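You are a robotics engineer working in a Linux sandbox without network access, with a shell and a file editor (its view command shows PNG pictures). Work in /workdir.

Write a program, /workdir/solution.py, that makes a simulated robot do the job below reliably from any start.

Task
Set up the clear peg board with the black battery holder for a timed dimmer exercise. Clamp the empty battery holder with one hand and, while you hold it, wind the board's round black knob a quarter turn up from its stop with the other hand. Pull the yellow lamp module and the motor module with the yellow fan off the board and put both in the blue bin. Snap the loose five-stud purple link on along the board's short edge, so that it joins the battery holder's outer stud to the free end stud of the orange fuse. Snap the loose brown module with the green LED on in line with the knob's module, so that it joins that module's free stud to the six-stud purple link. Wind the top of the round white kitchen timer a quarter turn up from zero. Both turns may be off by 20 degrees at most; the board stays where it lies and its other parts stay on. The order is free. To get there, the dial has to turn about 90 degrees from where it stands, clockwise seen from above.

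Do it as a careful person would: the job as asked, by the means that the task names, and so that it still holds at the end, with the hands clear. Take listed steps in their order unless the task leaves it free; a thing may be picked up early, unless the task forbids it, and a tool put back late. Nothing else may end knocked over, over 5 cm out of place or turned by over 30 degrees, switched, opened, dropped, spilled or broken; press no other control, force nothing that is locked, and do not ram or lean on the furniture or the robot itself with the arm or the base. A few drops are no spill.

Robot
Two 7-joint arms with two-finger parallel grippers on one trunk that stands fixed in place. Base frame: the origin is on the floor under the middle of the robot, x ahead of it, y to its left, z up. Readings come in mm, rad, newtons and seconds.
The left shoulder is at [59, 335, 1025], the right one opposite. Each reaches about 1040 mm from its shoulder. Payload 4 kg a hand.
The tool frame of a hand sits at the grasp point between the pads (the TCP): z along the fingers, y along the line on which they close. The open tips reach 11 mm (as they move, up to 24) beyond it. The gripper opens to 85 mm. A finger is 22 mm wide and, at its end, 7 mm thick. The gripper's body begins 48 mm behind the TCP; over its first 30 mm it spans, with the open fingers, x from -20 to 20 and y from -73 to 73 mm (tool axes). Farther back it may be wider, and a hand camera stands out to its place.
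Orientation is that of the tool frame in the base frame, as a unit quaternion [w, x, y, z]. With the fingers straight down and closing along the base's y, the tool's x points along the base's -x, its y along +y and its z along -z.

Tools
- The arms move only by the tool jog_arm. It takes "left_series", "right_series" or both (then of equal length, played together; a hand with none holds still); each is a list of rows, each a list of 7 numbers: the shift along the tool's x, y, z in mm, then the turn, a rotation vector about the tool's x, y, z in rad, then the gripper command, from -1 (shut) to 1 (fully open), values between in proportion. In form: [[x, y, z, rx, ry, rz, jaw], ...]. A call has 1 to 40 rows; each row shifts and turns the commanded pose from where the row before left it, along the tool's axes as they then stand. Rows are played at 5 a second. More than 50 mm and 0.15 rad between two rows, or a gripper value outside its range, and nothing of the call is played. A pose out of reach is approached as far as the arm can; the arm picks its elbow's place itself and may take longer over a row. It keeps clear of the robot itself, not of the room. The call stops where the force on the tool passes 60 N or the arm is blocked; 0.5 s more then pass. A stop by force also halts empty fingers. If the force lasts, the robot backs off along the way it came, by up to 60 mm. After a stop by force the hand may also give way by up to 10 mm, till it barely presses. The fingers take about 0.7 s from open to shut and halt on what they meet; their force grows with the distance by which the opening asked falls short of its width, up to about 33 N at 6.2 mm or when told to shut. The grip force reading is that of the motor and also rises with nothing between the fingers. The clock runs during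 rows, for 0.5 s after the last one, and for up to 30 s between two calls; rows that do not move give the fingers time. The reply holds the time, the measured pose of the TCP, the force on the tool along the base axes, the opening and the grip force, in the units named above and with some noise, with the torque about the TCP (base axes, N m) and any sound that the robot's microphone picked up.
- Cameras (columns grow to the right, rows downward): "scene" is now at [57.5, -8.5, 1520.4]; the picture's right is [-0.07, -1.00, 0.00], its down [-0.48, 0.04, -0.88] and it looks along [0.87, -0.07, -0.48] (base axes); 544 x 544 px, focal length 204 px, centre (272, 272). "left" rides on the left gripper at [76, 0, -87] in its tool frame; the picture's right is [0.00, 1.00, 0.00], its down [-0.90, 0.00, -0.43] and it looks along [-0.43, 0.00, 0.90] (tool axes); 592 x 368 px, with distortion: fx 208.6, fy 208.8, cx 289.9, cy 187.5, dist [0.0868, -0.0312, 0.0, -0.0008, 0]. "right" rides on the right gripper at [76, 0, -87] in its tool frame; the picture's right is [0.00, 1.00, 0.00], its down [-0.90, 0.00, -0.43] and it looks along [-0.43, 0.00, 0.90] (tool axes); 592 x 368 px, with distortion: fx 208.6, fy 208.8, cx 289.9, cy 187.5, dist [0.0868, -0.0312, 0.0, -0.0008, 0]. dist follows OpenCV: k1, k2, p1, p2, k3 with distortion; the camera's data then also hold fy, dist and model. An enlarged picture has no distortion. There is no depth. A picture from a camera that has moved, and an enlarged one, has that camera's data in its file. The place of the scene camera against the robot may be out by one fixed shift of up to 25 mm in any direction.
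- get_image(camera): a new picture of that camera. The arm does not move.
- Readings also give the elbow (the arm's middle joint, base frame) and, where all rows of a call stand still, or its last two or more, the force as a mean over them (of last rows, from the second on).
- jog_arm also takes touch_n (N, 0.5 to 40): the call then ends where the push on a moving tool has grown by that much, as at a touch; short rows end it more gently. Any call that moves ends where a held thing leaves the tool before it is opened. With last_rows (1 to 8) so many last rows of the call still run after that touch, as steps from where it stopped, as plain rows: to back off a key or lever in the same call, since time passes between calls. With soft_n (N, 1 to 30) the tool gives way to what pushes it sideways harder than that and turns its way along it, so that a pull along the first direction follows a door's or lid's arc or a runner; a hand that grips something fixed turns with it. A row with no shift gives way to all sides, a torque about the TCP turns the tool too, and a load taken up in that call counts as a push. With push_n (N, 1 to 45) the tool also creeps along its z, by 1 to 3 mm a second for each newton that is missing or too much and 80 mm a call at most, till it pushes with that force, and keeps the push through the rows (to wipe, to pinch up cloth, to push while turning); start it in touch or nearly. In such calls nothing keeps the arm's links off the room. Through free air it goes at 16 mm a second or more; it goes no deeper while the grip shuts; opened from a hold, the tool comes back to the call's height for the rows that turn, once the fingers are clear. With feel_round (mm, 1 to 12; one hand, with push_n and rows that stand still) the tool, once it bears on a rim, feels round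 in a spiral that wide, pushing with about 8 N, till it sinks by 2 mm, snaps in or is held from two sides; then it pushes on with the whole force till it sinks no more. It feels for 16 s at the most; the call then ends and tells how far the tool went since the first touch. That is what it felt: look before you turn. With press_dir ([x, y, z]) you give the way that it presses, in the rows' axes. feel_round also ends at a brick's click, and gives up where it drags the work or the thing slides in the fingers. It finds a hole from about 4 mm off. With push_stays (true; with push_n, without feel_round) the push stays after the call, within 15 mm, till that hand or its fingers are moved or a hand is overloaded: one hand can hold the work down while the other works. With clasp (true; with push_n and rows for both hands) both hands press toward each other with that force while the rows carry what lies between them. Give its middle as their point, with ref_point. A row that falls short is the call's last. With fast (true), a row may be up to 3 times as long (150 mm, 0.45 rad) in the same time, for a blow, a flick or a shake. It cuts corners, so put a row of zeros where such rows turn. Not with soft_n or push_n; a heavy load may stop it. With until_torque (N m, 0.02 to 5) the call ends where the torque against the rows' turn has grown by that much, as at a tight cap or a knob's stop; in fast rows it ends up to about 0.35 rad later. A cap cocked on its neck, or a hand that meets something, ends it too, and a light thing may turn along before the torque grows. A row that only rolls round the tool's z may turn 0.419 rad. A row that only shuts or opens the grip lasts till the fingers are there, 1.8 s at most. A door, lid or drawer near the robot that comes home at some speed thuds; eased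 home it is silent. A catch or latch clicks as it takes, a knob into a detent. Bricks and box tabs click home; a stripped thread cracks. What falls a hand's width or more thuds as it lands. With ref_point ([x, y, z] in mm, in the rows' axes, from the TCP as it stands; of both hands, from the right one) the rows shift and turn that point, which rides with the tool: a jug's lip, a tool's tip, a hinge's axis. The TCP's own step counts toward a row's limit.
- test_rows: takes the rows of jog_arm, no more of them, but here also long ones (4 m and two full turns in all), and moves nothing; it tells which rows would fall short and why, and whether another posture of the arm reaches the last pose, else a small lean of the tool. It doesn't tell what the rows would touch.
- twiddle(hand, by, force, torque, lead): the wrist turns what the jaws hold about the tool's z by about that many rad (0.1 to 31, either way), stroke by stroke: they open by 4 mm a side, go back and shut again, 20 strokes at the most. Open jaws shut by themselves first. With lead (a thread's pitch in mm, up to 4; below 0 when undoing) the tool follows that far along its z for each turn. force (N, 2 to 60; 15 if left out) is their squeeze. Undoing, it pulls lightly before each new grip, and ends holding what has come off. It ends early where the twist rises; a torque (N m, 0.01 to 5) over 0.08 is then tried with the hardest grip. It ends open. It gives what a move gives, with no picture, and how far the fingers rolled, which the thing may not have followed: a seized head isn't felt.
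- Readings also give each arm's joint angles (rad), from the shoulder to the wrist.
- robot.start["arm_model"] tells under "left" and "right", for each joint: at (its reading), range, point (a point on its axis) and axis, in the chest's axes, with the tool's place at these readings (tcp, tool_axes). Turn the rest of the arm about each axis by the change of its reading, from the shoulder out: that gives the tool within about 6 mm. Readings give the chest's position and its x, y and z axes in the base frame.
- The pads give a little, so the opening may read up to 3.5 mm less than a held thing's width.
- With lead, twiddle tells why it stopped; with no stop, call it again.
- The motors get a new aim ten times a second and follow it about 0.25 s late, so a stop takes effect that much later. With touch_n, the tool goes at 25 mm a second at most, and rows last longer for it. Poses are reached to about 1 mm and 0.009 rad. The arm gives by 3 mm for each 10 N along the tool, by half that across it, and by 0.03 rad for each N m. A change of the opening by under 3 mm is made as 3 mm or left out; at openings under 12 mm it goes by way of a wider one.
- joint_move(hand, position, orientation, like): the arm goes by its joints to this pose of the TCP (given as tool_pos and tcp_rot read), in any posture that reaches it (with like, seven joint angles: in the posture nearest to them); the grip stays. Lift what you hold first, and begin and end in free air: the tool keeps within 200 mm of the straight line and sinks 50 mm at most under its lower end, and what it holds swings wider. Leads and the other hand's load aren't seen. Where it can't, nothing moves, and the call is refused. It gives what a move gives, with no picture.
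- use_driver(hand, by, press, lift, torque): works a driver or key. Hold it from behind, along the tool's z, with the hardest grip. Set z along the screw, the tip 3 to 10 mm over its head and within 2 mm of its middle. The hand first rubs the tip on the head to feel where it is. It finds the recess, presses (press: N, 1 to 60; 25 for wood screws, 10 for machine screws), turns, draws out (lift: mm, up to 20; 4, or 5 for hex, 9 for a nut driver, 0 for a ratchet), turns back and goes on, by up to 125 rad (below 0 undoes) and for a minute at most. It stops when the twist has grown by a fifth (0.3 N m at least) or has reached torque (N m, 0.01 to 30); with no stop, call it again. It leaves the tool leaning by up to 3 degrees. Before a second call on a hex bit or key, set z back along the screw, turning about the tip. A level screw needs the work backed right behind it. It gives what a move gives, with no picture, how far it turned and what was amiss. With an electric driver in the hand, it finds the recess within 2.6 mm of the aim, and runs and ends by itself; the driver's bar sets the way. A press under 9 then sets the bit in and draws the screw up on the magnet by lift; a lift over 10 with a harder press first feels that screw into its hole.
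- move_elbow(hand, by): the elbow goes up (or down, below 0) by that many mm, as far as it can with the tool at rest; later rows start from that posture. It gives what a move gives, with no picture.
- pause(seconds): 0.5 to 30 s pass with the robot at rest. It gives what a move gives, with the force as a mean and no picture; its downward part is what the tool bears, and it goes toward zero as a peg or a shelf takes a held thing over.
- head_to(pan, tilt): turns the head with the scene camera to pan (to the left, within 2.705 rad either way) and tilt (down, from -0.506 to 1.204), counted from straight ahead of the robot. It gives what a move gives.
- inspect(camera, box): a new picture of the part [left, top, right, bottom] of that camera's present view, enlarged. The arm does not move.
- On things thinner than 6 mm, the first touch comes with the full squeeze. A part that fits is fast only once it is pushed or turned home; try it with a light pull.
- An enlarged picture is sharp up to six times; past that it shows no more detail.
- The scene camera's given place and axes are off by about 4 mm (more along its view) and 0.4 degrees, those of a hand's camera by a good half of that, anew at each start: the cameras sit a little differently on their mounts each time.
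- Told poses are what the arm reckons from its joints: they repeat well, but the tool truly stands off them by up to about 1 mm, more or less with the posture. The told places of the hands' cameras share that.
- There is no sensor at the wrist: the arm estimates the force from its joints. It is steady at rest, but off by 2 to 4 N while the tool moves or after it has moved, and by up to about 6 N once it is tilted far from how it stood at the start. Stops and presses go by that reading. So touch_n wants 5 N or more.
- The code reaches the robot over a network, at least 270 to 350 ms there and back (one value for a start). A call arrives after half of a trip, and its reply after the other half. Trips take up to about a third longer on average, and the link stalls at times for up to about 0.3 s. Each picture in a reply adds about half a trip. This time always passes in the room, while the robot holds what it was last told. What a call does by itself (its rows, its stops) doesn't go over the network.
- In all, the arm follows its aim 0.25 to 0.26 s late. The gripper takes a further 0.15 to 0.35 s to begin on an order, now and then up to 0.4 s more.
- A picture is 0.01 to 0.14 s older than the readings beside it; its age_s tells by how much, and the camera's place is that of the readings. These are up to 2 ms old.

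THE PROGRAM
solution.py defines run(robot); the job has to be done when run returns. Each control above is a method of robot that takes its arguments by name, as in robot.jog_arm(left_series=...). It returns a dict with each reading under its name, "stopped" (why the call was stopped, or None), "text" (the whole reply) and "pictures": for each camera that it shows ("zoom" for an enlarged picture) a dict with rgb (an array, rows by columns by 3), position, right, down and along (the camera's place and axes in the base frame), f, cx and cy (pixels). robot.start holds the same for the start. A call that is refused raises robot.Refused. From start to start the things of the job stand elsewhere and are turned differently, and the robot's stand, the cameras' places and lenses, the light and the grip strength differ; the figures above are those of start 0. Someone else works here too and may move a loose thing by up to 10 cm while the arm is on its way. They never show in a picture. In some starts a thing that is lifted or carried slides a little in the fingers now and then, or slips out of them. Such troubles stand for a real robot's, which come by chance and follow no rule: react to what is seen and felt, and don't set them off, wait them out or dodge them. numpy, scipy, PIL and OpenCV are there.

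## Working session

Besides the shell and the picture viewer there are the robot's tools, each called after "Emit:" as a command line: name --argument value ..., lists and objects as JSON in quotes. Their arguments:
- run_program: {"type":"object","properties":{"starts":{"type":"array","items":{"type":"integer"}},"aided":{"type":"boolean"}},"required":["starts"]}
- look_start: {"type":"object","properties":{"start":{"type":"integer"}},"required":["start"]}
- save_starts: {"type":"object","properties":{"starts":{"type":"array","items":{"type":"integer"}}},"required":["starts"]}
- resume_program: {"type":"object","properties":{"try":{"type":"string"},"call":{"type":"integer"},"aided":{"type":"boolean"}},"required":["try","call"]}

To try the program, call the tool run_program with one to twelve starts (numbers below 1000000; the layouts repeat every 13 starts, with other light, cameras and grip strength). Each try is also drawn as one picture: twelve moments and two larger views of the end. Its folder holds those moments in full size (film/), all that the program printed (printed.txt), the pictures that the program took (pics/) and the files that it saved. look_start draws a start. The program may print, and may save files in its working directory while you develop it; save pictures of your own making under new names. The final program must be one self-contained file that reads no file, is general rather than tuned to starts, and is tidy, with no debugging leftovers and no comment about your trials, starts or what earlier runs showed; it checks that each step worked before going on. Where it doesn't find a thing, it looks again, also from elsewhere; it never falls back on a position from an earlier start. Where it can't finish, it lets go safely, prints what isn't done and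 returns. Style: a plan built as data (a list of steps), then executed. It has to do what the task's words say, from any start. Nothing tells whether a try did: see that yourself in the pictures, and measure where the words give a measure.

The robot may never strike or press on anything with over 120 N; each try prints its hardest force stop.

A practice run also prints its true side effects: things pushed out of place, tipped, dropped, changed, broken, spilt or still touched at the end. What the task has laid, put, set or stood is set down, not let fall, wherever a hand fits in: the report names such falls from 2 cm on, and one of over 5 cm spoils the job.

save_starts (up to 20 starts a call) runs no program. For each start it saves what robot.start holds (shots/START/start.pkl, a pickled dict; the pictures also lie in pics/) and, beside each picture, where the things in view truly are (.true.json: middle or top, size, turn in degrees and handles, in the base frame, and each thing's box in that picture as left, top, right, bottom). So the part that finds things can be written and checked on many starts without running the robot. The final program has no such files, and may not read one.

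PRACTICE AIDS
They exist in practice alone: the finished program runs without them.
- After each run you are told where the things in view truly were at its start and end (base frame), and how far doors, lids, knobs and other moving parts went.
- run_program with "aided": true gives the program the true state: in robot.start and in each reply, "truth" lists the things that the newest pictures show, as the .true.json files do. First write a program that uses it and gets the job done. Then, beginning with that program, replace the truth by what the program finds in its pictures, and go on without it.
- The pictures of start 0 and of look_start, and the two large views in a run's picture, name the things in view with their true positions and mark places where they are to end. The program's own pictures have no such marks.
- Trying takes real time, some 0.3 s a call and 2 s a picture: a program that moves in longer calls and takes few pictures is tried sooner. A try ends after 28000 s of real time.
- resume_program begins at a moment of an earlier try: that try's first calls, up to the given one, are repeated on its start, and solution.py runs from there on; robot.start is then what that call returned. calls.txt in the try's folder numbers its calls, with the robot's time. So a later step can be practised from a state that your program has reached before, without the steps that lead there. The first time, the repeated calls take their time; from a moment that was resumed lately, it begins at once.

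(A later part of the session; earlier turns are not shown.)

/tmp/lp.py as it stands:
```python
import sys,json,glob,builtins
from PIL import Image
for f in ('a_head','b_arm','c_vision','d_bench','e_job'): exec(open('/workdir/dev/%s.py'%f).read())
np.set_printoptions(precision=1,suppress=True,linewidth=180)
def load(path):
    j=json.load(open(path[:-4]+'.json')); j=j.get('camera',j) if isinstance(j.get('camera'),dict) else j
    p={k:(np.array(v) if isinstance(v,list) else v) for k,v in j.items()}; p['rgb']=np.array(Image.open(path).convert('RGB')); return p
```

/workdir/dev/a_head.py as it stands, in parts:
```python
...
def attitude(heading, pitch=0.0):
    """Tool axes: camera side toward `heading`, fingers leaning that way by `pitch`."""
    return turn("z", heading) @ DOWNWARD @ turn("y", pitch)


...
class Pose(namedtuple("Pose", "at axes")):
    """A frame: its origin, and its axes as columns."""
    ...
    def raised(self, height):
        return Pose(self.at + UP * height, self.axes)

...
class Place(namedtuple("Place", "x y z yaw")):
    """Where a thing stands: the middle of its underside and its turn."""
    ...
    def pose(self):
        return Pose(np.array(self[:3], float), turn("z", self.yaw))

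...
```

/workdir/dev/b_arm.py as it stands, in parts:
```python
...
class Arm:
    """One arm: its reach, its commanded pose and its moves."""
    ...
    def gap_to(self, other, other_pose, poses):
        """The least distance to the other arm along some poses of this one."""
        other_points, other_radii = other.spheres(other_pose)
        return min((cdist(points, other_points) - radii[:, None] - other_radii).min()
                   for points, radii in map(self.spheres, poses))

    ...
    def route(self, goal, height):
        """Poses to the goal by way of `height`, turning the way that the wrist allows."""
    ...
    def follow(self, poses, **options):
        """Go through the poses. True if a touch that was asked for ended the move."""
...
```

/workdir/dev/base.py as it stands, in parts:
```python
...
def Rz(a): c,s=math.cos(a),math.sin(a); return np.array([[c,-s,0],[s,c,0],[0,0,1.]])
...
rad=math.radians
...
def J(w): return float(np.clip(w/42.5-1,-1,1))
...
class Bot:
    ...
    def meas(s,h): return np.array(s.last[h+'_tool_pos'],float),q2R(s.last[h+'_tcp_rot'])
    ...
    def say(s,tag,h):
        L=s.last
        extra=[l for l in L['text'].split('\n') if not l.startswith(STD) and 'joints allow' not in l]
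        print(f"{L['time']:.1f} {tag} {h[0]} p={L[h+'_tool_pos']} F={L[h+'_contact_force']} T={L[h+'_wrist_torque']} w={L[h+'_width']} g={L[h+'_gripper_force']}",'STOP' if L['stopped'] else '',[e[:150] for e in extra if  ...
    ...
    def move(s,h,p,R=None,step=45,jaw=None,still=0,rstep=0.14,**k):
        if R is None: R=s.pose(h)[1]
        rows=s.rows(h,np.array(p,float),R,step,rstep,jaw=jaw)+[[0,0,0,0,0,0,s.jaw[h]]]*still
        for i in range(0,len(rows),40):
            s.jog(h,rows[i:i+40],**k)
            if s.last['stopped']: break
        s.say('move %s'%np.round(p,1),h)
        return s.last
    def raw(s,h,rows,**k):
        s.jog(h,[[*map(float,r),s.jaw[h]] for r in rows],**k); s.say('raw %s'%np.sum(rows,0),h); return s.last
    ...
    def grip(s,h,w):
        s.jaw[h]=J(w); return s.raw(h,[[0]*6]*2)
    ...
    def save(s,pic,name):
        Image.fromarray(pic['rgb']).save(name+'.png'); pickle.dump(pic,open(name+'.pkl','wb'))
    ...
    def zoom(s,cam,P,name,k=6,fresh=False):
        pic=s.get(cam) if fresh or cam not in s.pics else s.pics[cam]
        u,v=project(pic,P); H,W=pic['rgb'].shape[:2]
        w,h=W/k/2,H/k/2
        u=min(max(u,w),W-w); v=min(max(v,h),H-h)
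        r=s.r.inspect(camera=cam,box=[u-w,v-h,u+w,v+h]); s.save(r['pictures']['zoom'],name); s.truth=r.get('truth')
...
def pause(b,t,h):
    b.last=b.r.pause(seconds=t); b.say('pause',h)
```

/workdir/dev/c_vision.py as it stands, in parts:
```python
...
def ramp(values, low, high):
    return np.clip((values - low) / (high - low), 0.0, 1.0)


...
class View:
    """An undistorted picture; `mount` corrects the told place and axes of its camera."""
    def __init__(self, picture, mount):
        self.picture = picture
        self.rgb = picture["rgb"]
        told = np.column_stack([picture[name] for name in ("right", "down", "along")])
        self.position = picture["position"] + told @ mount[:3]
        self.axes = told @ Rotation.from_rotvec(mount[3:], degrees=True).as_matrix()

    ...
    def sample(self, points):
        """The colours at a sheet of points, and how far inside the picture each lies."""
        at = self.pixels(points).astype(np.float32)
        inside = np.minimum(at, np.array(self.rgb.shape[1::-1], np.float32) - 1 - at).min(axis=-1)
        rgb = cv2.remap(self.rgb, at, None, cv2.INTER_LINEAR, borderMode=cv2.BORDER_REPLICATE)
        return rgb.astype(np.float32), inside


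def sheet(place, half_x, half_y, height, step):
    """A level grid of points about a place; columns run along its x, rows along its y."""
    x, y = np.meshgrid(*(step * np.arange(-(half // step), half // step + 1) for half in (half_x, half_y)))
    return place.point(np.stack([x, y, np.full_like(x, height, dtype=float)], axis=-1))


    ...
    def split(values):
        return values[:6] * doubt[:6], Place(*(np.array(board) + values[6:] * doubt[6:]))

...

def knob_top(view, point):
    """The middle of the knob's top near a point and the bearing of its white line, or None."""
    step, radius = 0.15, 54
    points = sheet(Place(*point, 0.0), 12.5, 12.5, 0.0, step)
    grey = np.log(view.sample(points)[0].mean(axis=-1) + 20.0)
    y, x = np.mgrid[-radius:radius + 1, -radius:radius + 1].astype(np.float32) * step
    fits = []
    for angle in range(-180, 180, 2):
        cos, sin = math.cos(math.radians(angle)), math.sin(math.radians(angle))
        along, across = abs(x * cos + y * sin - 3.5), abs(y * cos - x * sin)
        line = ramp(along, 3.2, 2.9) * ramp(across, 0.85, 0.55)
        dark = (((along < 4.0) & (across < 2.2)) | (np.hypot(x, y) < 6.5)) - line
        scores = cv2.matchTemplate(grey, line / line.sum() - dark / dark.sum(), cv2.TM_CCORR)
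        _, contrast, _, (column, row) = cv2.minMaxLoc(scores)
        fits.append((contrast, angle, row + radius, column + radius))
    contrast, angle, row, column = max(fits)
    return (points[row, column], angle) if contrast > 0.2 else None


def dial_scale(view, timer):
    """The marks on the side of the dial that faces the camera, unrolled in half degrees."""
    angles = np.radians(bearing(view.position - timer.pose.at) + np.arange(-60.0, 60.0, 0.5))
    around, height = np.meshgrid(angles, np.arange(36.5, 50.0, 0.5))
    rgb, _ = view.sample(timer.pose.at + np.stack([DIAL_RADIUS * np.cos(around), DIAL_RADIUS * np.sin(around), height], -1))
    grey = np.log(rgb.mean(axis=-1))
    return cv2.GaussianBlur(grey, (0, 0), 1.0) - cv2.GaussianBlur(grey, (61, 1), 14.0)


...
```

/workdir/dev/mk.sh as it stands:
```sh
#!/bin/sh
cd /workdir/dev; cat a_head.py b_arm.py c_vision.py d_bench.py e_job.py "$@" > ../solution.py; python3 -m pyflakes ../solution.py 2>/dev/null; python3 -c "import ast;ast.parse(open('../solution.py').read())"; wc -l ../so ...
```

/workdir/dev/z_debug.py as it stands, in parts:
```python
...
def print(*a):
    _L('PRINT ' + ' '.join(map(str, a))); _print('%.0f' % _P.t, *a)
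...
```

View /tmp/k.png

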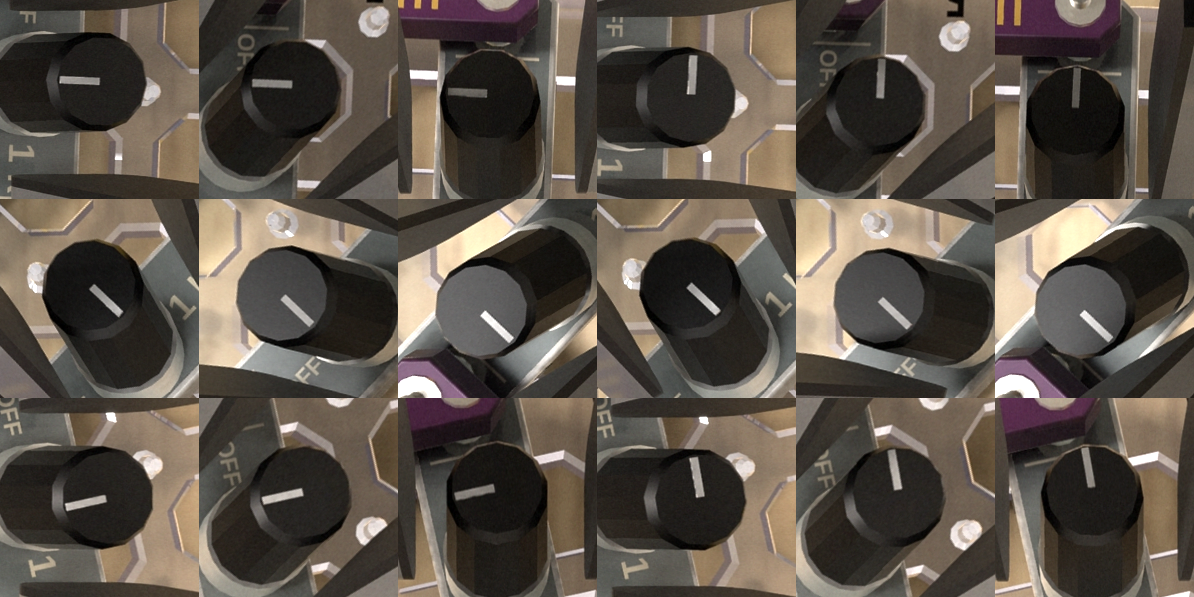

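```bash
cd /workdir/dev; python3 - <<'E'
s=open('c_vision.py').read()
a=s.index('def knob_top'); b=s.index('def dial_scale')
s=s[:a]+'''def knob_top(view, point):
    """The middle of the knob's top near a point and the bearing of its white line, or None."""
    step, radius = 0.15, 47
    points = sheet(Place(*point, 0.0), 12.5, 12.5, 0.0, step)
    grey = view.sample(points)[0].mean(axis=-1)
    y, x = np.mgrid[-radius:radius + 1, -radius:radius + 1].astype(np.float32) * step
    disc = (np.hypot(x, y) < radius * step).astype(np.float32)
    total, squares = (cv2.matchTemplate(image, disc, cv2.TM_CCORR) for image in (grey, grey ** 2))
    spread = np.sqrt(np.maximum(squares - total ** 2 / disc.sum(), 0.0) + disc.sum())
    fits = []
    for angle in range(-180, 180, 2):
        cos, sin = math.cos(math.radians(angle)), math.sin(math.radians(angle))
        line = ramp(abs(x * cos + y * sin - 3.5), 3.3, 3.0) * ramp(abs(y * cos - x * sin), 0.8, 0.5)
        line = disc * (line - line.sum() / disc.sum())
        scores = cv2.matchTemplate(grey, line / np.linalg.norm(line), cv2.TM_CCORR) / spread
        _, likeness, _, (column, row) = cv2.minMaxLoc(scores)
        fits.append((likeness, angle, row + radius, column + radius))
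    likeness, angle, row, column = max(fits)
    return (points[row, column], angle) if likeness > 0.55 else None


'''+s[b:]
open('c_vision.py','w').write(s)
E
cd ../runs; python3 - <<'E'
import sys,time; sys.path.insert(0,'/tmp')
src=open('/tmp/lp.py').read().replace(".read())",".read().replace('(points[row, column], angle) if likeness > 0.55 else None','(points[row,column],angle,likeness)'))")
exec(src)
rows=[]
for run,pt in (('036_start33',[420,110.5,930.5]),('036_start30',[458.3,-41.3,929.5]),('036_start28',[476.5,41,930.5])):
    fs=[f for f in sorted(glob.glob(run+'/pics/*zoom.png')) if int(f.split('/')[-1][:3])>=50]
    ims=[]
    for f in fs:
        p=load(f)
        if np.linalg.norm(p['position']-pt)>150: continue
        v=View(p,np.zeros(6)); t=time.time(); r=knob_top(v,np.array(pt)); print(r[0][:2],r[1],round(r[2],2),end=' | ')
        rgb,_=v.sample(sheet(Place(*r[0],0.),12,12,0,0.12)); im=np.clip(rgb*1.8,0,255).astype(np.uint8)[::-1].copy()
        c=im.shape[0]//2; cv2.circle(im,(c,c),int(7.5/0.12),(255,0,0),1); cv2.circle(im,(c,c),2,(0,255,0),-1); ims.append(im)
        if len(ims)==6: break
    print(time.time()-t)
    while len(ims)<6: ims.append(ims[0]*0)
    rows.append(np.hstack(ims))
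Image.fromarray(np.vstack(rows)).save('/tmp/k.png')
E
```

```text
[420.3 113.3] 178 0.96 | [419.2 112.8] 176 0.97 | [418.6 111.2] 174 0.95 | [419.1 111. ] 86 0.98 | [417.4 110.2] 86 0.95 | [416.9 108.5] 86 0.92 | 0.29609131813049316
[456.9 -39.2] -44 0.97 | [455.6 -40.8] -44 0.95 | [455.8 -43.4] -44 0.95 | [456.9 -39. ] -44 0.97 | [455.6 -41.1] -44 0.93 | [456.1 -43.2] -44 0.9 | 0.3470585346221924
[477.7  40.9] -168 0.98 | [477.4  41.9] -168 0.98 | [476.2  42.5] -168 0.97 | [477.2  40.7] 100 0.97 | [476.9  41.9] 100 0.97 | [476.1  42.2] 98 0.95 | 0.3022890090942383
```

View /tmp/k.png

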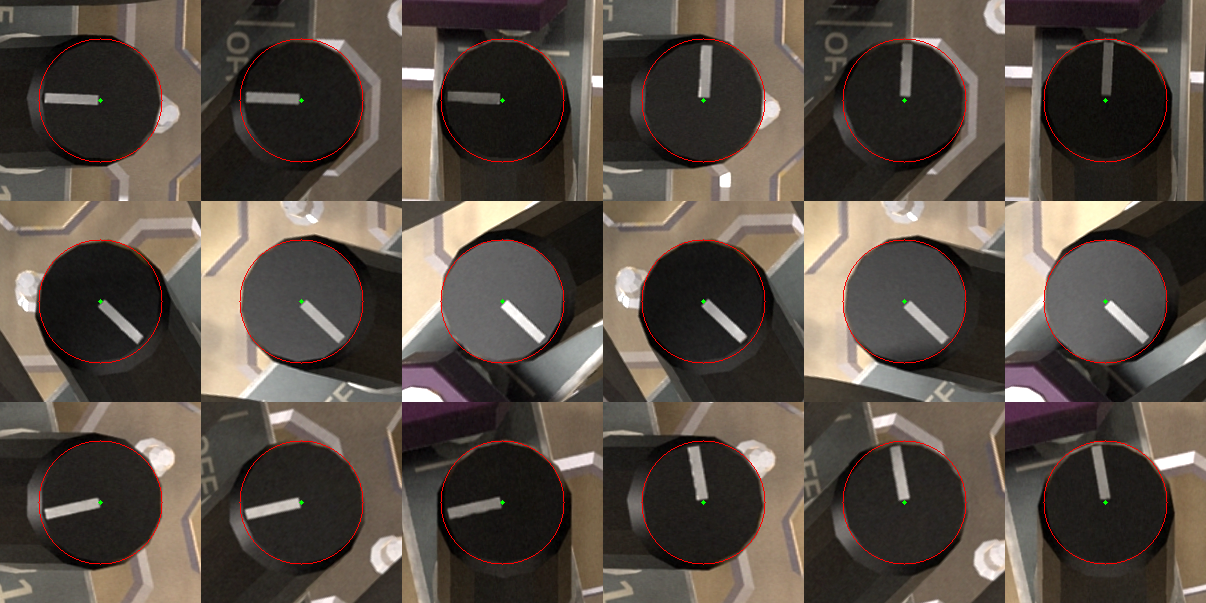

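```bash
cd /workdir/dev; sed -i 's/likeness > 0.55 else None/likeness > 0.7 else None/' c_vision.py; cat base.py > ../solution.py; cat >> ../solution.py <<'E'
def run(robot):
    b=Bot(robot); h='right'
    b.jaw[h]=J(68); b.jaw['left']=-1
    p0,R0=b.meas(h); print(p0,R0[:,2],R0[:,1])
    pause(b,1,h)
    b.grip(h,59.2); pause(b,2,h)
    b.grip(h,68); 
    b.grip(h,57); pause(b,1,h); pause(b,2,h); pause(b,2,h)
    print(b.meas(h)[1][:,1:].T)
    b.raw('left',[[0,0,-2,0,0,0]]*4); pause(b,2,h)
    b.raw(h,[[0]*6]*3); pause(b,2,h)
E
```

```text
(no output)
```

Emit:
resume_program --try "036_start33" --call 34 --aided true

```text
start 33: the program ran to its end; ended at 121 s after 12 calls; force stops 0; side effects: cell holder is still touched; picture: runs/037_start33/film.png
truly, at the start (base frame, mm): battery holder middle [555.0, 1.0, 915.0], turned 177.0 degrees; dimmer knob middle [419.0, 112.0, 924.0], turned to 0.0 degrees (shut 0.0, open 270.0); lamp module middle [473.0, 53.0, 928.0], turned 178.0 degrees; spares bin middle [781.0, -115.0, 962.0], turned 176.0 degrees; fan motor middle [361.0, 58.0, 929.0], turned 178.0 degrees; practice board middle [459.0, 54.0, 904.0], turned 178.0 degrees; dial middle [599.0, -367.0, 948.0], turned to 0.0 degrees (shut 0.0, open 355.0); fan middle [361.0, 58.0, 950.0], turned to -0.0 degrees (shut 0.0, open 360.0); fan key middle [364.0, 114.0, 920.0], slid to -0.0 (shut 0.0, open 3.0); medium link middle [393.0, 141.0, 917.0], turned 178.0 degrees; push key module middle [364.0, 114.0, 911.0], turned 178.0 degrees; green led module middle [402.0, -150.0, 906.0], turned 0.0 degrees; dimmer module middle [419.0, 112.0, 911.0], turned 178.0 degrees; lamp switch module middle [475.0, 109.0, 910.0], turned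 178.0 degrees; six-stud link middle [430.0, 27.0, 910.0], turned 178.0 degrees; medium link middle [505.0, 136.0, 917.0], turned 178.0 degrees
truly, at the end (base frame, mm): battery holder middle [555.0, 1.0, 915.0], turned 178.0 degrees; dimmer knob middle [420.0, 112.0, 924.0], turned to 0.0 degrees (shut 0.0, open 270.0); lamp module middle [473.0, 53.0, 928.0], turned 178.0 degrees; spares bin middle [781.0, -115.0, 962.0], turned 176.0 degrees; fan motor middle [361.0, 58.0, 929.0], turned 178.0 degrees; practice board middle [459.0, 54.0, 904.0], turned 178.0 degrees; dial middle [599.0, -367.0, 948.0], turned to 0.0 degrees (shut 0.0, open 355.0); back bay spring middle [580.0, -19.0, 920.0], slid to -0.0 (shut 0.0, open 3.0); front bay spring middle [530.0, 2.0, 920.0], slid to -0.0 (shut 0.0, open 3.0); six-stud link middle [430.0, 27.0, 910.0], turned 178.0 degrees; lamp switch module middle [476.0, 109.0, 910.0], turned 178.0 degrees; fuse module middle [561.0, 134.0, 910.0], turned 178.0 degrees; medium link middle [505.0, 136.0, 917.0], turned 178.0 degrees; dimmer module middle [420.0, 112.0, 911.0], turned 178.0 degrees; fan middle [361.0, 58.0, 950.0], turned to 0.0 degrees (shut 0.0, open 360.0); green led module middle [402.0, -150.0, 906.0], turned 0.0 degrees
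truly, parts that move: dimmer knob turns from 0 (shut) to 270 (open) degrees: 0 at the start, 0 to 0 on the way, 0 at the end; dial turns from 0 (shut) to 355 (open) degrees: 0 at the start, 0 to 0 on the way, 0 at the end; fan turns from 0 (shut) to 360 (open) degrees: -0 at the start, -0 to -0 on the way, 0 at the end; fan key slides from 0 (shut) to 3 (open) mm: -0 at the start, -0 to -0 on the way, -0 at the end; back bay spring slides from 0 (shut) to 3 (open) mm: -0 at the start, -0 to -0 on the way, -0 at the end; front bay spring slides from 0 (shut) to 3 (open) mm: -0 at the start, -0 to -0 on the way, -0 at the end
[555.4 -10.9 935.4] [ 0.01 -0.   -1.  ] [-1.    0.05 -0.01]
95.8 pause r p=[555.4, -11.0, 935.8] F=[0.9, -1.4, 0.4] T=[-0.01, 0.23, 0.34] w=68.8 g=0.0  
97.5 raw [0 0 0 0 0 0] r p=[555.4, -11.0, 935.8] F=[0.9, -1.4, 0.5] T=[-0.02, 0.22, 0.35] w=59.5 g=0.2  
100.5 pause r p=[555.4, -11.0, 935.8] F=[1.0, -1.4, 0.4] T=[-0.02, 0.23, 0.35] w=59.5 g=0.1  
102.0 raw [0 0 0 0 0 0] r p=[555.4, -11.0, 935.8] F=[1.0, -1.3, 0.4] T=[-0.03, 0.23, 0.36] w=68.8 g=0.1  
103.8 raw [0 0 0 0 0 0] r p=[555.4, -11.0, 935.9] F=[1.0, -1.2, 0.7] T=[-0.04, 0.24, 0.35] w=59.5 g=20.6  
105.7 pause r p=[555.4, -11.0, 935.9] F=[1.0, -1.3, 0.7] T=[-0.04, 0.25, 0.34] w=59.5 g=20.0  
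108.5 pause r p=[555.4, -11.0, 935.9] F=[1.0, -1.3, 0.7] T=[-0.03, 0.24, 0.34] w=59.5 g=19.9  
111.4 pause r p=[555.4, -11.0, 935.9] F=[1.0, -1.3, 0.6] T=[-0.04, 0.23, 0.35] w=59.5 g=20.4  
[[-1.    0.05 -0.01]
 [ 0.01 -0.   -1.  ]]
113.1 raw [ 0  0 -8  0  0  0] l p=[302.2, 470.0, 1187.9] F=[0.4, -1.7, -0.4] T=[0.01, -0.09, -0.04] w=0.0 g=30.3  
116.0 pause r p=[555.4, -11.0, 935.9] F=[1.0, -1.3, 0.6] T=[-0.03, 0.23, 0.34] w=59.5 g=20.2  
117.5 raw [0 0 0 0 0 0] r p=[555.4, -11.0, 935.9] F=[1.0, -1.3, 0.5] T=[-0.04, 0.24, 0.35] w=59.5 g=19.8  
120.3 pause r p=[555.4, -11.0, 935.9] F=[1.0, -1.2, 0.6] T=[-0.04, 0.24, 0.34] w=59.5 g=20.0
```

```bash
cd /workdir/dev; cat base.py > ../solution.py; cat >> ../solution.py <<'E'
def run(robot):
    b=Bot(robot); h='right'
    b.jaw[h]=J(68); b.jaw['left']=-1
    b.grip(h,57); pause(b,1,h); pause(b,2,h); pause(b,2,h)
    b.raw('left',[[0,0,-2,0,0,0]]*4); pause(b,2,h)
    b.raw('left',[[0,0,0,0,0,0.1]]*10); pause(b,2,h)
    r=robot.get_image(camera='right')
    for t in r['truth']: 
        if 'holder' in t['name'] or 'board' in t['name']: print(t)
E
```

```text
(no output)
```

Emit:
resume_program --try "036_start33" --call 34 --aided true

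```text
start 33: the program ran to its end; ended at 115 s after 9 calls; force stops 0; side effects: cell holder is still touched; picture: runs/038_start33/film.png
truly, at the start (base frame, mm): battery holder middle [555.0, 1.0, 915.0], turned 177.0 degrees; dimmer knob middle [419.0, 112.0, 924.0], turned to 0.0 degrees (shut 0.0, open 270.0); lamp module middle [473.0, 53.0, 928.0], turned 178.0 degrees; spares bin middle [781.0, -115.0, 962.0], turned 176.0 degrees; fan motor middle [361.0, 58.0, 929.0], turned 178.0 degrees; practice board middle [459.0, 54.0, 904.0], turned 178.0 degrees; dial middle [599.0, -367.0, 948.0], turned to 0.0 degrees (shut 0.0, open 355.0); fan middle [361.0, 58.0, 950.0], turned to -0.0 degrees (shut 0.0, open 360.0); fan key middle [364.0, 114.0, 920.0], slid to -0.0 (shut 0.0, open 3.0); medium link middle [393.0, 141.0, 917.0], turned 178.0 degrees; push key module middle [364.0, 114.0, 911.0], turned 178.0 degrees; green led module middle [402.0, -150.0, 906.0], turned 0.0 degrees; dimmer module middle [419.0, 112.0, 911.0], turned 178.0 degrees; lamp switch module middle [475.0, 109.0, 910.0], turned 178.0 degrees; six-stud link middle [430.0, 27.0, 910.0], turned 178.0 degrees; medium link middle [505.0, 136.0, 917.0], turned 178.0 degrees
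truly, at the end (base frame, mm): battery holder middle [555.0, 1.0, 915.0], turned 178.0 degrees; dimmer knob middle [420.0, 112.0, 924.0], turned to 0.0 degrees (shut 0.0, open 270.0); lamp module middle [473.0, 53.0, 928.0], turned 178.0 degrees; spares bin middle [781.0, -115.0, 962.0], turned 176.0 degrees; fan motor middle [361.0, 58.0, 929.0], turned 178.0 degrees; practice board middle [459.0, 54.0, 904.0], turned 178.0 degrees; dial middle [599.0, -367.0, 948.0], turned to 0.0 degrees (shut 0.0, open 355.0); back bay spring middle [580.0, -19.0, 920.0], slid to -0.0 (shut 0.0, open 3.0); front bay spring middle [529.0, 2.0, 920.0], slid to -0.0 (shut 0.0, open 3.0); six-stud link middle [430.0, 27.0, 910.0], turned 178.0 degrees; lamp switch module middle [476.0, 109.0, 910.0], turned 178.0 degrees; fuse module middle [561.0, 134.0, 910.0], turned 178.0 degrees; lamp switch middle [476.0, 112.0, 917.0], slid to 0.0 (shut 0.0, open 6.0); medium link middle [505.0, 136.0, 917.0], turned 178.0 degrees; dimmer module middle [420.0, 112.0, 911.0], turned 178.0 degrees; fan middle [361.0, 58.0, 950.0], turned to 0.0 degrees (shut 0.0, open 360.0)
truly, parts that move: dimmer knob turns from 0 (shut) to 270 (open) degrees: 0 at the start, 0 to 0 on the way, 0 at the end; dial turns from 0 (shut) to 355 (open) degrees: 0 at the start, 0 to 0 on the way, 0 at the end; fan turns from 0 (shut) to 360 (open) degrees: -0 at the start, -0 to -0 on the way, 0 at the end; fan key slides from 0 (shut) to 3 (open) mm: -0 at the start, -0 to -0 on the way, -0 at the end; back bay spring slides from 0 (shut) to 3 (open) mm: -0 at the start, -0 to -0 on the way, -0 at the end; front bay spring slides from 0 (shut) to 3 (open) mm: -0 at the start, -0 to -0 on the way, -0 at the end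; lamp switch slides from 0 (shut) to 6 (open) mm: 0 at the start, 0 to 0 on the way, 0 at the end
95.6 raw [0 0 0 0 0 0] r p=[555.3, -11.0, 935.8] F=[1.0, -1.4, 0.5] T=[-0.02, 0.22, 0.34] w=59.5 g=20.5  
97.6 pause r p=[555.3, -11.0, 935.8] F=[1.0, -1.3, 0.5] T=[-0.03, 0.22, 0.34] w=59.5 g=19.7  
100.5 pause r p=[555.3, -11.0, 935.8] F=[1.1, -1.3, 0.5] T=[-0.03, 0.23, 0.35] w=59.5 g=19.9  
103.4 pause r p=[555.3, -11.0, 935.8] F=[1.1, -1.3, 0.5] T=[-0.04, 0.23, 0.35] w=59.5 g=20.1  
105.1 raw [ 0  0 -8  0  0  0] l p=[302.3, 470.0, 1187.9] F=[0.4, -1.8, -0.4] T=[0.04, -0.06, -0.01] w=0.0 g=30.4  
107.9 pause r p=[555.3, -11.0, 935.8] F=[1.1, -1.3, 0.5] T=[-0.03, 0.23, 0.34] w=59.5 g=20.0  
110.9 raw [0. 0. 0. 0. 0. 1.] l p=[302.4, 470.1, 1187.6] F=[-0.5, -1.8, -2.4] T=[0.05, -0.12, 0.02] w=0.0 g=30.7  
113.8 pause r p=[555.3, -11.0, 935.8] F=[1.1, -1.3, 0.5] T=[-0.03, 0.23, 0.34] w=59.5 g=19.7  
{'name': 'battery holder', 'centre': [555.0, 1.0, 915.0], 'size': [78.0, 63.0, 21.0], 'yaw': 178.0, 'tilt': 0, 'foot_top_z': [905.0, 926.0]}
{'name': 'practice board', 'centre': [459.0, 54.0, 904.0], 'size': [279.0, 195.0, 7.0], 'yaw': 178.0, 'tilt': 0, 'foot_top_z': [900.0, 907.0]}
```

```bash
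cd /workdir/dev; cat base.py > ../solution.py; cat >> ../solution.py <<'E'
def run(robot):
    b=Bot(robot); h='right'
    b.jaw[h]=J(57); b.jaw['left']=J(28)
    b.say('start',h); print(robot.start['right_joint angles'],robot.start['right_elbow'])
    p0,R0=b.meas('left')
    b.move('left',[420,110,1100],R0,step=35); b.say('   R',h); print(b.last['right_joint angles'],b.last['right_elbow'])
    b.move('left',[420,110,1100],Rz(rad(100))@R0,step=35); b.say('   R',h); print(b.last['right_joint angles'],b.last['right_elbow'])
    b.move('left',[420,110,1017],step=30); b.say('   R',h); print(b.last['right_joint angles'],b.last['right_elbow'])
    pause(b,2,h)
E
```

```text
(no output)
```

Emit:
resume_program --try "036_start33" --call 35

```text
start 33: the program ran to its end; ended at 107 s after 4 calls; force stops 0; side effects: cell holder is still touched; picture: runs/039_start33/film.png
truly, at the start (base frame, mm): battery holder middle [555.0, 1.0, 915.0], turned 177.0 degrees; dimmer knob middle [419.0, 112.0, 924.0], turned to 0.0 degrees (shut 0.0, open 270.0); lamp module middle [473.0, 53.0, 928.0], turned 178.0 degrees; spares bin middle [781.0, -115.0, 962.0], turned 176.0 degrees; fan motor middle [361.0, 58.0, 929.0], turned 178.0 degrees; practice board middle [459.0, 54.0, 904.0], turned 178.0 degrees; dial middle [599.0, -367.0, 948.0], turned to 0.0 degrees (shut 0.0, open 355.0); fan middle [361.0, 58.0, 950.0], turned to -0.0 degrees (shut 0.0, open 360.0); fan key middle [364.0, 114.0, 920.0], slid to -0.0 (shut 0.0, open 3.0); medium link middle [393.0, 141.0, 917.0], turned 178.0 degrees; push key module middle [364.0, 114.0, 911.0], turned 178.0 degrees; green led module middle [402.0, -150.0, 906.0], turned 0.0 degrees; dimmer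 module middle [419.0, 112.0, 911.0], turned 178.0 degrees; lamp switch module middle [475.0, 109.0, 910.0], turned 178.0 degrees; six-stud link middle [430.0, 27.0, 910.0], turned 178.0 degrees; medium link middle [505.0, 136.0, 917.0], turned 178.0 degrees
truly, at the end (base frame, mm): battery holder middle [555.0, 1.0, 915.0], turned 178.0 degrees; dimmer knob middle [420.0, 112.0, 924.0], turned to 0.0 degrees (shut 0.0, open 270.0); lamp module middle [473.0, 53.0, 928.0], turned 178.0 degrees; spares bin middle [781.0, -115.0, 962.0], turned 176.0 degrees; fan motor middle [361.0, 58.0, 929.0], turned 178.0 degrees; practice board middle [459.0, 54.0, 904.0], turned 178.0 degrees; dial middle [599.0, -367.0, 948.0], turned to 0.0 degrees (shut 0.0, open 355.0); back bay spring middle [580.0, -19.0, 920.0], slid to -0.0 (shut 0.0, open 3.0); front bay spring middle [529.0, 2.0, 920.0], slid to -0.0 (shut 0.0, open 3.0); fan middle [361.0, 58.0, 950.0], turned to 0.0 degrees (shut 0.0, open 360.0); dimmer module middle [420.0, 112.0, 911.0], turned 178.0 degrees; medium link middle [393.0, 141.0, 917.0], turned 178.0 degrees; fan key middle [364.0, 114.0, 920.0], slid to -0.0 (shut 0.0, open 3.0); lamp switch middle [476.0, 112.0, 917.0], slid to -0.0 (shut 0.0, open 6.0); push key module middle [364.0, 114.0, 911.0], turned 178.0 degrees; lamp switch module middle [476.0, 109.0, 910.0], turned 178.0 degrees
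truly, parts that move: dimmer knob turns from 0 (shut) to 270 (open) degrees: 0 at the start, 0 to 0 on the way, 0 at the end; dial turns from 0 (shut) to 355 (open) degrees: 0 at the start, 0 to 0 on the way, 0 at the end; fan turns from 0 (shut) to 360 (open) degrees: -0 at the start, -0 to -0 on the way, 0 at the end; fan key slides from 0 (shut) to 3 (open) mm: -0 at the start, -0 to -0 on the way, -0 at the end; back bay spring slides from 0 (shut) to 3 (open) mm: -0 at the start, -0 to -0 on the way, -0 at the end; front bay spring slides from 0 (shut) to 3 (open) mm: -0 at the start, -0 to -0 on the way, -0 at the end; lamp switch slides from 0 (shut) to 6 (open) mm: 0 at the start, 0 to 0 on the way, -0 at the end
95.6 start r p=[555.1, -11.0, 935.7] F=[1.0, -1.4, 0.5] T=[-0.02, 0.22, 0.34] w=59.5 g=20.2  
[0.801, 0.771, 0.487, 1.121, -0.342, 1.319, -1.969] [270.0, -122.0, 1324.2]
99.2 move [ 420  110 1100] l p=[419.9, 110.2, 1099.2] F=[1.1, -1.8, -1.2] T=[0.08, 0.17, -0.05] w=27.9 g=0.1  
99.2    R r p=[555.1, -11.0, 935.7] F=[1.1, -1.2, 0.4] T=[-0.03, 0.23, 0.35] w=59.5 g=19.5  
[0.801, 0.771, 0.487, 1.121, -0.342, 1.319, -1.969] [270.0, -122.0, 1324.2]
102.7 move [ 420  110 1100] l p=[419.4, 109.9, 1099.9] F=[0.9, -2.2, -0.7] T=[0.25, -0.03, 0.15] w=27.9 g=0.0  
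102.7    R r p=[555.1, -11.1, 935.7] F=[1.1, -1.3, 0.5] T=[-0.02, 0.25, 0.34] w=59.5 g=19.7  
[0.801, 0.771, 0.487, 1.121, -0.342, 1.319, -1.969] [270.0, -122.0, 1324.2]
104.1 move [ 420  110 1017] l p=[419.1, 110.6, 1016.6] F=[3.2, -0.2, -1.6] T=[-0.22, 0.24, 0.03] w=27.9 g=0.1  
104.1    R r p=[555.0, -11.1, 935.7] F=[1.1, -1.3, 0.4] T=[-0.03, 0.25, 0.36] w=59.5 g=19.4  
[0.801, 0.771, 0.487, 1.121, -0.342, 1.319, -1.969] [270.0, -122.0, 1324.2]
107.1 pause r p=[555.1, -11.1, 935.7] F=[1.1, -1.3, 0.4] T=[-0.03, 0.24, 0.35] w=59.5 g=19.8
```

```bash
cd /workdir/dev; cat base.py > ../solution.py; cat >> ../solution.py <<'E'
def run(robot):
    print(robot.start['text'][-900:])
E
```

```text
(no output)
```

Emit:
resume_program --try "036_start33" --call 36

```text
start 33: the program ran to its end; ended at 103 s after 0 calls; force stops 0; side effects: cell holder is still touched; picture: runs/040_start33/film.png
truly, at the start (base frame, mm): battery holder middle [555.0, 1.0, 915.0], turned 177.0 degrees; dimmer knob middle [419.0, 112.0, 924.0], turned to 0.0 degrees (shut 0.0, open 270.0); lamp module middle [473.0, 53.0, 928.0], turned 178.0 degrees; spares bin middle [781.0, -115.0, 962.0], turned 176.0 degrees; fan motor middle [361.0, 58.0, 929.0], turned 178.0 degrees; practice board middle [459.0, 54.0, 904.0], turned 178.0 degrees; dial middle [599.0, -367.0, 948.0], turned to 0.0 degrees (shut 0.0, open 355.0); fan middle [361.0, 58.0, 950.0], turned to -0.0 degrees (shut 0.0, open 360.0); fan key middle [364.0, 114.0, 920.0], slid to -0.0 (shut 0.0, open 3.0); medium link middle [393.0, 141.0, 917.0], turned 178.0 degrees; push key module middle [364.0, 114.0, 911.0], turned 178.0 degrees; green led module middle [402.0, -150.0, 906.0],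 turned 0.0 degrees; dimmer module middle [419.0, 112.0, 911.0], turned 178.0 degrees; lamp switch module middle [475.0, 109.0, 910.0], turned 178.0 degrees; six-stud link middle [430.0, 27.0, 910.0], turned 178.0 degrees; medium link middle [505.0, 136.0, 917.0], turned 178.0 degrees
truly, at the end (base frame, mm): battery holder middle [555.0, 1.0, 915.0], turned 178.0 degrees; dimmer knob middle [420.0, 112.0, 924.0], turned to 0.0 degrees (shut 0.0, open 270.0); lamp module middle [473.0, 53.0, 928.0], turned 178.0 degrees; spares bin middle [781.0, -115.0, 962.0], turned 176.0 degrees; fan motor middle [361.0, 58.0, 929.0], turned 178.0 degrees; practice board middle [459.0, 54.0, 904.0], turned 178.0 degrees; dial middle [599.0, -367.0, 948.0], turned to 0.0 degrees (shut 0.0, open 355.0); back bay spring middle [580.0, -19.0, 919.0], slid to -0.0 (shut 0.0, open 3.0); front bay spring middle [529.0, 2.0, 919.0], slid to -0.0 (shut 0.0, open 3.0); fan middle [361.0, 58.0, 950.0], turned to 0.0 degrees (shut 0.0, open 360.0); dimmer module middle [420.0, 112.0, 911.0], turned 178.0 degrees; medium link middle [393.0, 141.0, 917.0], turned 178.0 degrees; fan key middle [364.0, 114.0, 920.0], slid to -0.0 (shut 0.0, open 3.0); lamp switch middle [476.0, 112.0, 917.0], slid to 0.0 (shut 0.0, open 6.0); lamp switch module middle [476.0, 109.0, 910.0], turned 178.0 degrees; push key module middle [364.0, 114.0, 911.0], turned 178.0 degrees
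truly, parts that move: dimmer knob turns from 0 (shut) to 270 (open) degrees: 0 at the start, 0 to 0 on the way, 0 at the end; dial turns from 0 (shut) to 355 (open) degrees: 0 at the start, 0 to 0 on the way, 0 at the end; fan turns from 0 (shut) to 360 (open) degrees: -0 at the start, -0 to -0 on the way, 0 at the end; fan key slides from 0 (shut) to 3 (open) mm: -0 at the start, -0 to -0 on the way, -0 at the end; back bay spring slides from 0 (shut) to 3 (open) mm: -0 at the start, -0 to -0 on the way, -0 at the end; front bay spring slides from 0 (shut) to 3 (open) mm: -0 at the start, -0 to -0 on the way, -0 at the end; lamp switch slides from 0 (shut) to 6 (open) mm: 0 at the start, 0 to 0 on the way, 0 at the end
time: 102.8
left_tool_pos: [420.4, 110.4, 1016.9]
left_tcp_rot: [0.001, -0.002, 1.0, 0.002]
left_contact_force: [1.0, -2.3, -0.6]
left_wrist_torque: [0.28, 0.01, 0.11]
left_width: 27.9
left_gripper_force: 0.0
left_joint angles: [0.415, 0.307, -0.18, 1.592, 0.063, 1.248, 2.532]
left_elbow: [178.0, 284.1, 1425.9]
right_tool_pos: [555.4, -11.0, 935.9]
right_tcp_rot: [0.002, -0.691, 0.723, -0.002]
right_contact_force: [1.9, -0.4, -0.5]
right_wrist_torque: [-0.16, 0.39, 0.13]
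right_width: 59.5
right_gripper_force: 20.2
right_joint angles: [0.801, 0.771, 0.487, 1.122, -0.342, 1.319, -1.969]
right_elbow: [270.0, -121.7, 1324.1]
left joints allow a turn about the tool's z of: [0.524, -6.283]
chest position: [-0.1, -0.0, 1024.8]
chest axes: [[1.0, 0.0, 0.0], [0.0, 1.0, 0.0], [0.0, 0.0, 1.0]]
head pan, tilt: [0.0, 0.798]
heard: pop
```

```bash
cd /workdir/dev; cat a_head.py b_arm.py > ../solution.py; cat >> ../solution.py <<'E'
np.set_printoptions(precision=2,suppress=True,linewidth=200)
def run(robot):
    s=Counter(); L=Arm(robot,'left',s); R=Arm(robot,'right',s); L.opening=28; R.opening=57
    poses=L.route(Pose(np.array([420.3,110.4,1017.]),attitude(180)),1070)
    print(len(poses), [round(L.gap_to(R,R.pose,[p])) for p in poses])
    for i in range(0,len(poses),4):
        L.follow(poses[i:i+4]); r=L.reading
        print(r['time'],r['left_tool_pos'],r['left_joint angles'][6],r['left_elbow'],'R',r['right_tool_pos'],r['right_contact_force'],r['right_elbow'],r['chest position'],dict(s))
E
```

```text
(no output)
```

Emit:
resume_program --try "036_start33" --call 35

```text
start 33: the program ran to its end; ended at 108 s after 7 calls; force stops 0; side effects: cell holder is still touched; picture: runs/041_start33/film.png
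truly, at the start (base frame, mm): battery holder middle [555.0, 1.0, 915.0], turned 177.0 degrees; dimmer knob middle [419.0, 112.0, 924.0], turned to 0.0 degrees (shut 0.0, open 270.0); lamp module middle [473.0, 53.0, 928.0], turned 178.0 degrees; spares bin middle [781.0, -115.0, 962.0], turned 176.0 degrees; fan motor middle [361.0, 58.0, 929.0], turned 178.0 degrees; practice board middle [459.0, 54.0, 904.0], turned 178.0 degrees; dial middle [599.0, -367.0, 948.0], turned to 0.0 degrees (shut 0.0, open 355.0); fan middle [361.0, 58.0, 950.0], turned to -0.0 degrees (shut 0.0, open 360.0); fan key middle [364.0, 114.0, 920.0], slid to -0.0 (shut 0.0, open 3.0); medium link middle [393.0, 141.0, 917.0], turned 178.0 degrees; push key module middle [364.0, 114.0, 911.0], turned 178.0 degrees; green led module middle [402.0, -150.0, 906.0], turned 0.0 degrees; dimmer module middle [419.0, 112.0, 911.0], turned 178.0 degrees; lamp switch module middle [475.0, 109.0, 910.0], turned 178.0 degrees; six-stud link middle [430.0, 27.0, 910.0], turned 178.0 degrees; medium link middle [505.0, 136.0, 917.0], turned 178.0 degrees
truly, at the end (base frame, mm): battery holder middle [555.0, 1.0, 915.0], turned 178.0 degrees; dimmer knob middle [420.0, 112.0, 924.0], turned to 0.0 degrees (shut 0.0, open 270.0); lamp module middle [473.0, 53.0, 928.0], turned 178.0 degrees; spares bin middle [781.0, -115.0, 962.0], turned 176.0 degrees; fan motor middle [361.0, 58.0, 929.0], turned 178.0 degrees; practice board middle [459.0, 54.0, 904.0], turned 178.0 degrees; dial middle [599.0, -367.0, 948.0], turned to 0.0 degrees (shut 0.0, open 355.0); back bay spring middle [580.0, -19.0, 919.0], slid to -0.0 (shut 0.0, open 3.0); front bay spring middle [529.0, 2.0, 919.0], slid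 to -0.0 (shut 0.0, open 3.0); fan middle [361.0, 58.0, 950.0], turned to -0.0 degrees (shut 0.0, open 360.0); dimmer module middle [420.0, 112.0, 911.0], turned 178.0 degrees; medium link middle [393.0, 141.0, 917.0], turned 178.0 degrees; fan key middle [364.0, 114.0, 920.0], slid to -0.0 (shut 0.0, open 3.0); lamp switch middle [476.0, 112.0, 917.0], slid to 0.0 (shut 0.0, open 6.0); push key module middle [364.0, 114.0, 911.0], turned 178.0 degrees; lamp switch module middle [476.0, 109.0, 910.0], turned 178.0 degrees
truly, parts that move: dimmer knob turns from 0 (shut) to 270 (open) degrees: 0 at the start, 0 to 0 on the way, 0 at the end; dial turns from 0 (shut) to 355 (open) degrees: 0 at the start, 0 to 0 on the way, 0 at the end; fan turns from 0 (shut) to 360 (open) degrees: -0 at the start, -0 to -0 on the way, -0 at the end; fan key slides from 0 (shut) to 3 (open) mm: -0 at the start, -0 to -0 on the way, -0 at the end; back bay spring slides from 0 (shut) to 3 (open) mm: -0 at the start, -0 to -0 on the way, -0 at the end; front bay spring slides from 0 (shut) to 3 (open) mm: -0 at the start, -0 to -0 on the way, -0 at the end; lamp switch slides from 0 (shut) to 6 (open) mm: 0 at the start, 0 to 0 on the way, 0 at the end
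28 [421, 403, 383, 364, 343, 323, 304, 288, 274, 258, 244, 232, 223, 211, 199, 189, 181, 169, 154, 141, 127, 112, 99, 89, 83, 79, 77, 75]
97.8 [316.5, 427.3, 1166.1] 0.698 [17.1, 336.0, 1442.9] R [555.0, -11.1, 935.7] [0.9, -1.3, 0.5] [270.0, -122.0, 1324.2] [-0.1, -0.0, 1024.8] {}
99.6 [335.4, 369.1, 1148.5] 0.995 [22.9, 340.2, 1444.0] R [555.1, -11.0, 935.7] [1.1, -1.1, 0.4] [270.0, -122.0, 1324.2] [-0.1, -0.1, 1024.8] {}
101.3 [354.4, 311.5, 1130.8] 1.321 [42.0, 340.1, 1444.9] R [555.0, -11.0, 935.7] [1.0, -1.2, 0.5] [270.0, -122.0, 1324.2] [-0.1, -0.0, 1024.8] {}
103.1 [373.1, 254.2, 1113.5] 1.655 [69.9, 333.0, 1445.0] R [555.0, -11.1, 935.7] [0.9, -1.2, 0.5] [270.0, -122.0, 1324.2] [-0.1, -0.0, 1024.8] {}
104.8 [391.8, 196.4, 1096.0] 2.007 [106.0, 318.1, 1443.1] R [555.1, -11.1, 935.7] [1.1, -1.3, 0.5] [270.0, -122.0, 1324.2] [-0.1, -0.0, 1024.8] {}
106.4 [410.9, 139.5, 1078.3] 2.37 [147.2, 299.1, 1435.1] R [555.0, -11.1, 935.7] [0.9, -1.6, 0.5] [270.0, -122.0, 1324.2] [-0.1, -0.0, 1024.8] {}
108.2 [420.0, 110.8, 1016.4] 2.536 [179.0, 284.0, 1426.1] R [555.0, -11.0, 935.6] [1.7, -1.5, 0.2] [270.0, -122.0, 1324.2] [-0.1, -0.0, 1024.8] {'pop': 1, 'snap': 0}
```

```bash
cd /workdir/dev; cat a_head.py b_arm.py > ../solution.py; cat >> ../solution.py <<'E'
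np.set_printoptions(precision=2,suppress=True,linewidth=200)
def run(robot):
    s=Counter(); L=Arm(robot,'left',s); R=Arm(robot,'right',s); L.opening=28; R.opening=57
    def say():
        r=L.reading; print(r['time'],r['left_tool_pos'],'R',r['right_tool_pos'],r['right_contact_force'],r['right_wrist_torque'],dict(s))
    L.follow(L.route(Pose(np.array([420.3,110.4,1100.]),attitude(180)),1070)); say()
    for z in range(1085,1000,-15):
        L.line(Pose(np.array([420.3,110.4,z]),attitude(180)),5.); say()
    for step in (10,20,30,45):
        L.line(L.pose.raised(90),step); say(); L.line(L.pose.raised(-90),step); say()
E
```

```text
(no output)
```

Emit:
resume_program --try "036_start33" --call 35

```text
start 33: the program ran to its end; ended at 127 s after 15 calls; force stops 0; side effects: cell holder is still touched; picture: runs/042_start33/film.png
truly, at the start (base frame, mm): battery holder middle [555.0, 1.0, 915.0], turned 177.0 degrees; dimmer knob middle [419.0, 112.0, 924.0], turned to 0.0 degrees (shut 0.0, open 270.0); lamp module middle [473.0, 53.0, 928.0], turned 178.0 degrees; spares bin middle [781.0, -115.0, 962.0], turned 176.0 degrees; fan motor middle [361.0, 58.0, 929.0], turned 178.0 degrees; practice board middle [459.0, 54.0, 904.0], turned 178.0 degrees; dial middle [599.0, -367.0, 948.0], turned to 0.0 degrees (shut 0.0, open 355.0); fan middle [361.0, 58.0, 950.0], turned to -0.0 degrees (shut 0.0, open 360.0); fan key middle [364.0, 114.0, 920.0], slid to -0.0 (shut 0.0, open 3.0); medium link middle [393.0, 141.0, 917.0], turned 178.0 degrees; push key module middle [364.0, 114.0, 911.0], turned 178.0 degrees; green led module middle [402.0, -150.0, 906.0], turned 0.0 degrees; dimmer module middle [419.0, 112.0,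 911.0], turned 178.0 degrees; lamp switch module middle [475.0, 109.0, 910.0], turned 178.0 degrees; six-stud link middle [430.0, 27.0, 910.0], turned 178.0 degrees; medium link middle [505.0, 136.0, 917.0], turned 178.0 degrees
truly, at the end (base frame, mm): battery holder middle [555.0, 1.0, 915.0], turned 178.0 degrees; dimmer knob middle [420.0, 112.0, 924.0], turned to 0.0 degrees (shut 0.0, open 270.0); lamp module middle [473.0, 53.0, 928.0], turned 178.0 degrees; spares bin middle [781.0, -115.0, 962.0], turned 176.0 degrees; fan motor middle [361.0, 58.0, 929.0], turned 178.0 degrees; practice board middle [459.0, 54.0, 904.0], turned 178.0 degrees; dial middle [599.0, -367.0, 948.0], turned to 0.0 degrees (shut 0.0, open 355.0); back bay spring middle [580.0, -19.0, 919.0], slid to -0.0 (shut 0.0, open 3.0); front bay spring middle [529.0, 2.0, 919.0], slid to -0.0 (shut 0.0, open 3.0); fan middle [361.0, 58.0, 950.0], turned to 0.0 degrees (shut 0.0, open 360.0); dimmer module middle [420.0, 112.0, 911.0], turned 178.0 degrees; medium link middle [393.0, 141.0, 917.0], turned 178.0 degrees; fan key middle [364.0, 114.0, 920.0], slid to -0.0 (shut 0.0, open 3.0); lamp switch middle [476.0, 112.0, 917.0], slid to 0.0 (shut 0.0, open 6.0); push key module middle [364.0, 114.0, 911.0], turned 178.0 degrees; lamp switch module middle [476.0, 109.0, 910.0], turned 178.0 degrees
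truly, parts that move: dimmer knob turns from 0 (shut) to 270 (open) degrees: 0 at the start, 0 to 0 on the way, 0 at the end; dial turns from 0 (shut) to 355 (open) degrees: 0 at the start, 0 to 0 on the way, 0 at the end; fan turns from 0 (shut) to 360 (open) degrees: -0 at the start, -0 to -0 on the way, 0 at the end; fan key slides from 0 (shut) to 3 (open) mm: -0 at the start, -0 to -0 on the way, -0 at the end; back bay spring slides from 0 (shut) to 3 (open) mm: -0 at the start, -0 to -0 on the way, -0 at the end; front bay spring slides from 0 (shut) to 3 (open) mm: -0 at the start, -0 to -0 on the way, -0 at the end; lamp switch slides from 0 (shut) to 6 (open) mm: 0 at the start, 0 to 0 on the way, 0 at the end
102.4 [419.7, 110.3, 1099.5] R [555.1, -11.1, 935.5] [-0.1, -0.8, 0.5] [0.0, 0.05, 0.3] {'pop': 1, 'snap': 0}
104.0 [419.6, 110.4, 1084.6] R [555.1, -11.0, 935.5] [-0.1, -0.7, 0.5] [0.0, 0.05, 0.3] {'pop': 1, 'snap': 0}
105.5 [420.0, 110.5, 1069.3] R [555.1, -11.0, 935.5] [-0.1, -0.6, 0.4] [-0.01, 0.04, 0.3] {'pop': 1, 'snap': 0}
107.0 [419.7, 110.4, 1054.6] R [555.1, -11.0, 935.6] [-0.1, -0.7, 0.4] [0.0, 0.04, 0.29] {'pop': 1, 'snap': 0}
108.5 [420.0, 110.7, 1039.5] R [555.1, -11.1, 935.5] [-0.1, -0.7, 0.5] [0.02, 0.04, 0.28] {'pop': 1, 'snap': 0}
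110.0 [419.8, 110.4, 1024.6] R [555.1, -11.0, 935.6] [-0.1, -0.8, 0.6] [0.01, 0.05, 0.28] {'pop': 1, 'snap': 0}
111.5 [420.3, 110.4, 1008.9] R [555.1, -11.0, 935.6] [-0.1, -0.8, 0.6] [0.02, 0.05, 0.29] {'pop': 1, 'snap': 0}
114.2 [419.5, 111.2, 1100.3] R [555.1, -11.0, 935.6] [0.0, -0.8, 0.6] [0.02, 0.05, 0.29] {'pop': 1, 'snap': 0}
116.9 [420.0, 111.0, 1009.4] R [555.1, -11.0, 935.5] [0.0, -0.8, 0.5] [0.02, 0.06, 0.28] {'pop': 1, 'snap': 0}
118.8 [420.0, 110.5, 1099.9] R [555.1, -11.0, 935.5] [0.1, -1.0, 0.5] [0.02, 0.06, 0.29] {'pop': 1, 'snap': 0}
120.7 [420.2, 111.2, 1009.7] R [555.0, -11.0, 935.5] [0.9, -0.7, 0.3] [0.05, 0.16, 0.27] {'pop': 1, 'snap': 0}
122.2 [419.3, 111.0, 1099.6] R [555.1, -11.0, 935.5] [1.0, -0.6, 0.3] [0.04, 0.17, 0.27] {'pop': 1, 'snap': 0}
123.7 [420.2, 110.4, 1009.3] R [555.0, -11.0, 935.6] [0.9, -0.6, 0.3] [0.04, 0.16, 0.27] {'pop': 1, 'snap': 0}
125.0 [419.4, 111.4, 1099.7] R [555.1, -11.0, 935.5] [1.0, -0.6, 0.4] [0.02, 0.19, 0.3] {'pop': 1, 'snap': 0}
126.3 [420.0, 110.8, 1009.4] R [555.1, -11.0, 935.7] [0.9, -0.5, 0.2] [0.03, 0.11, 0.29] {'pop': 1, 'snap': 0}
```

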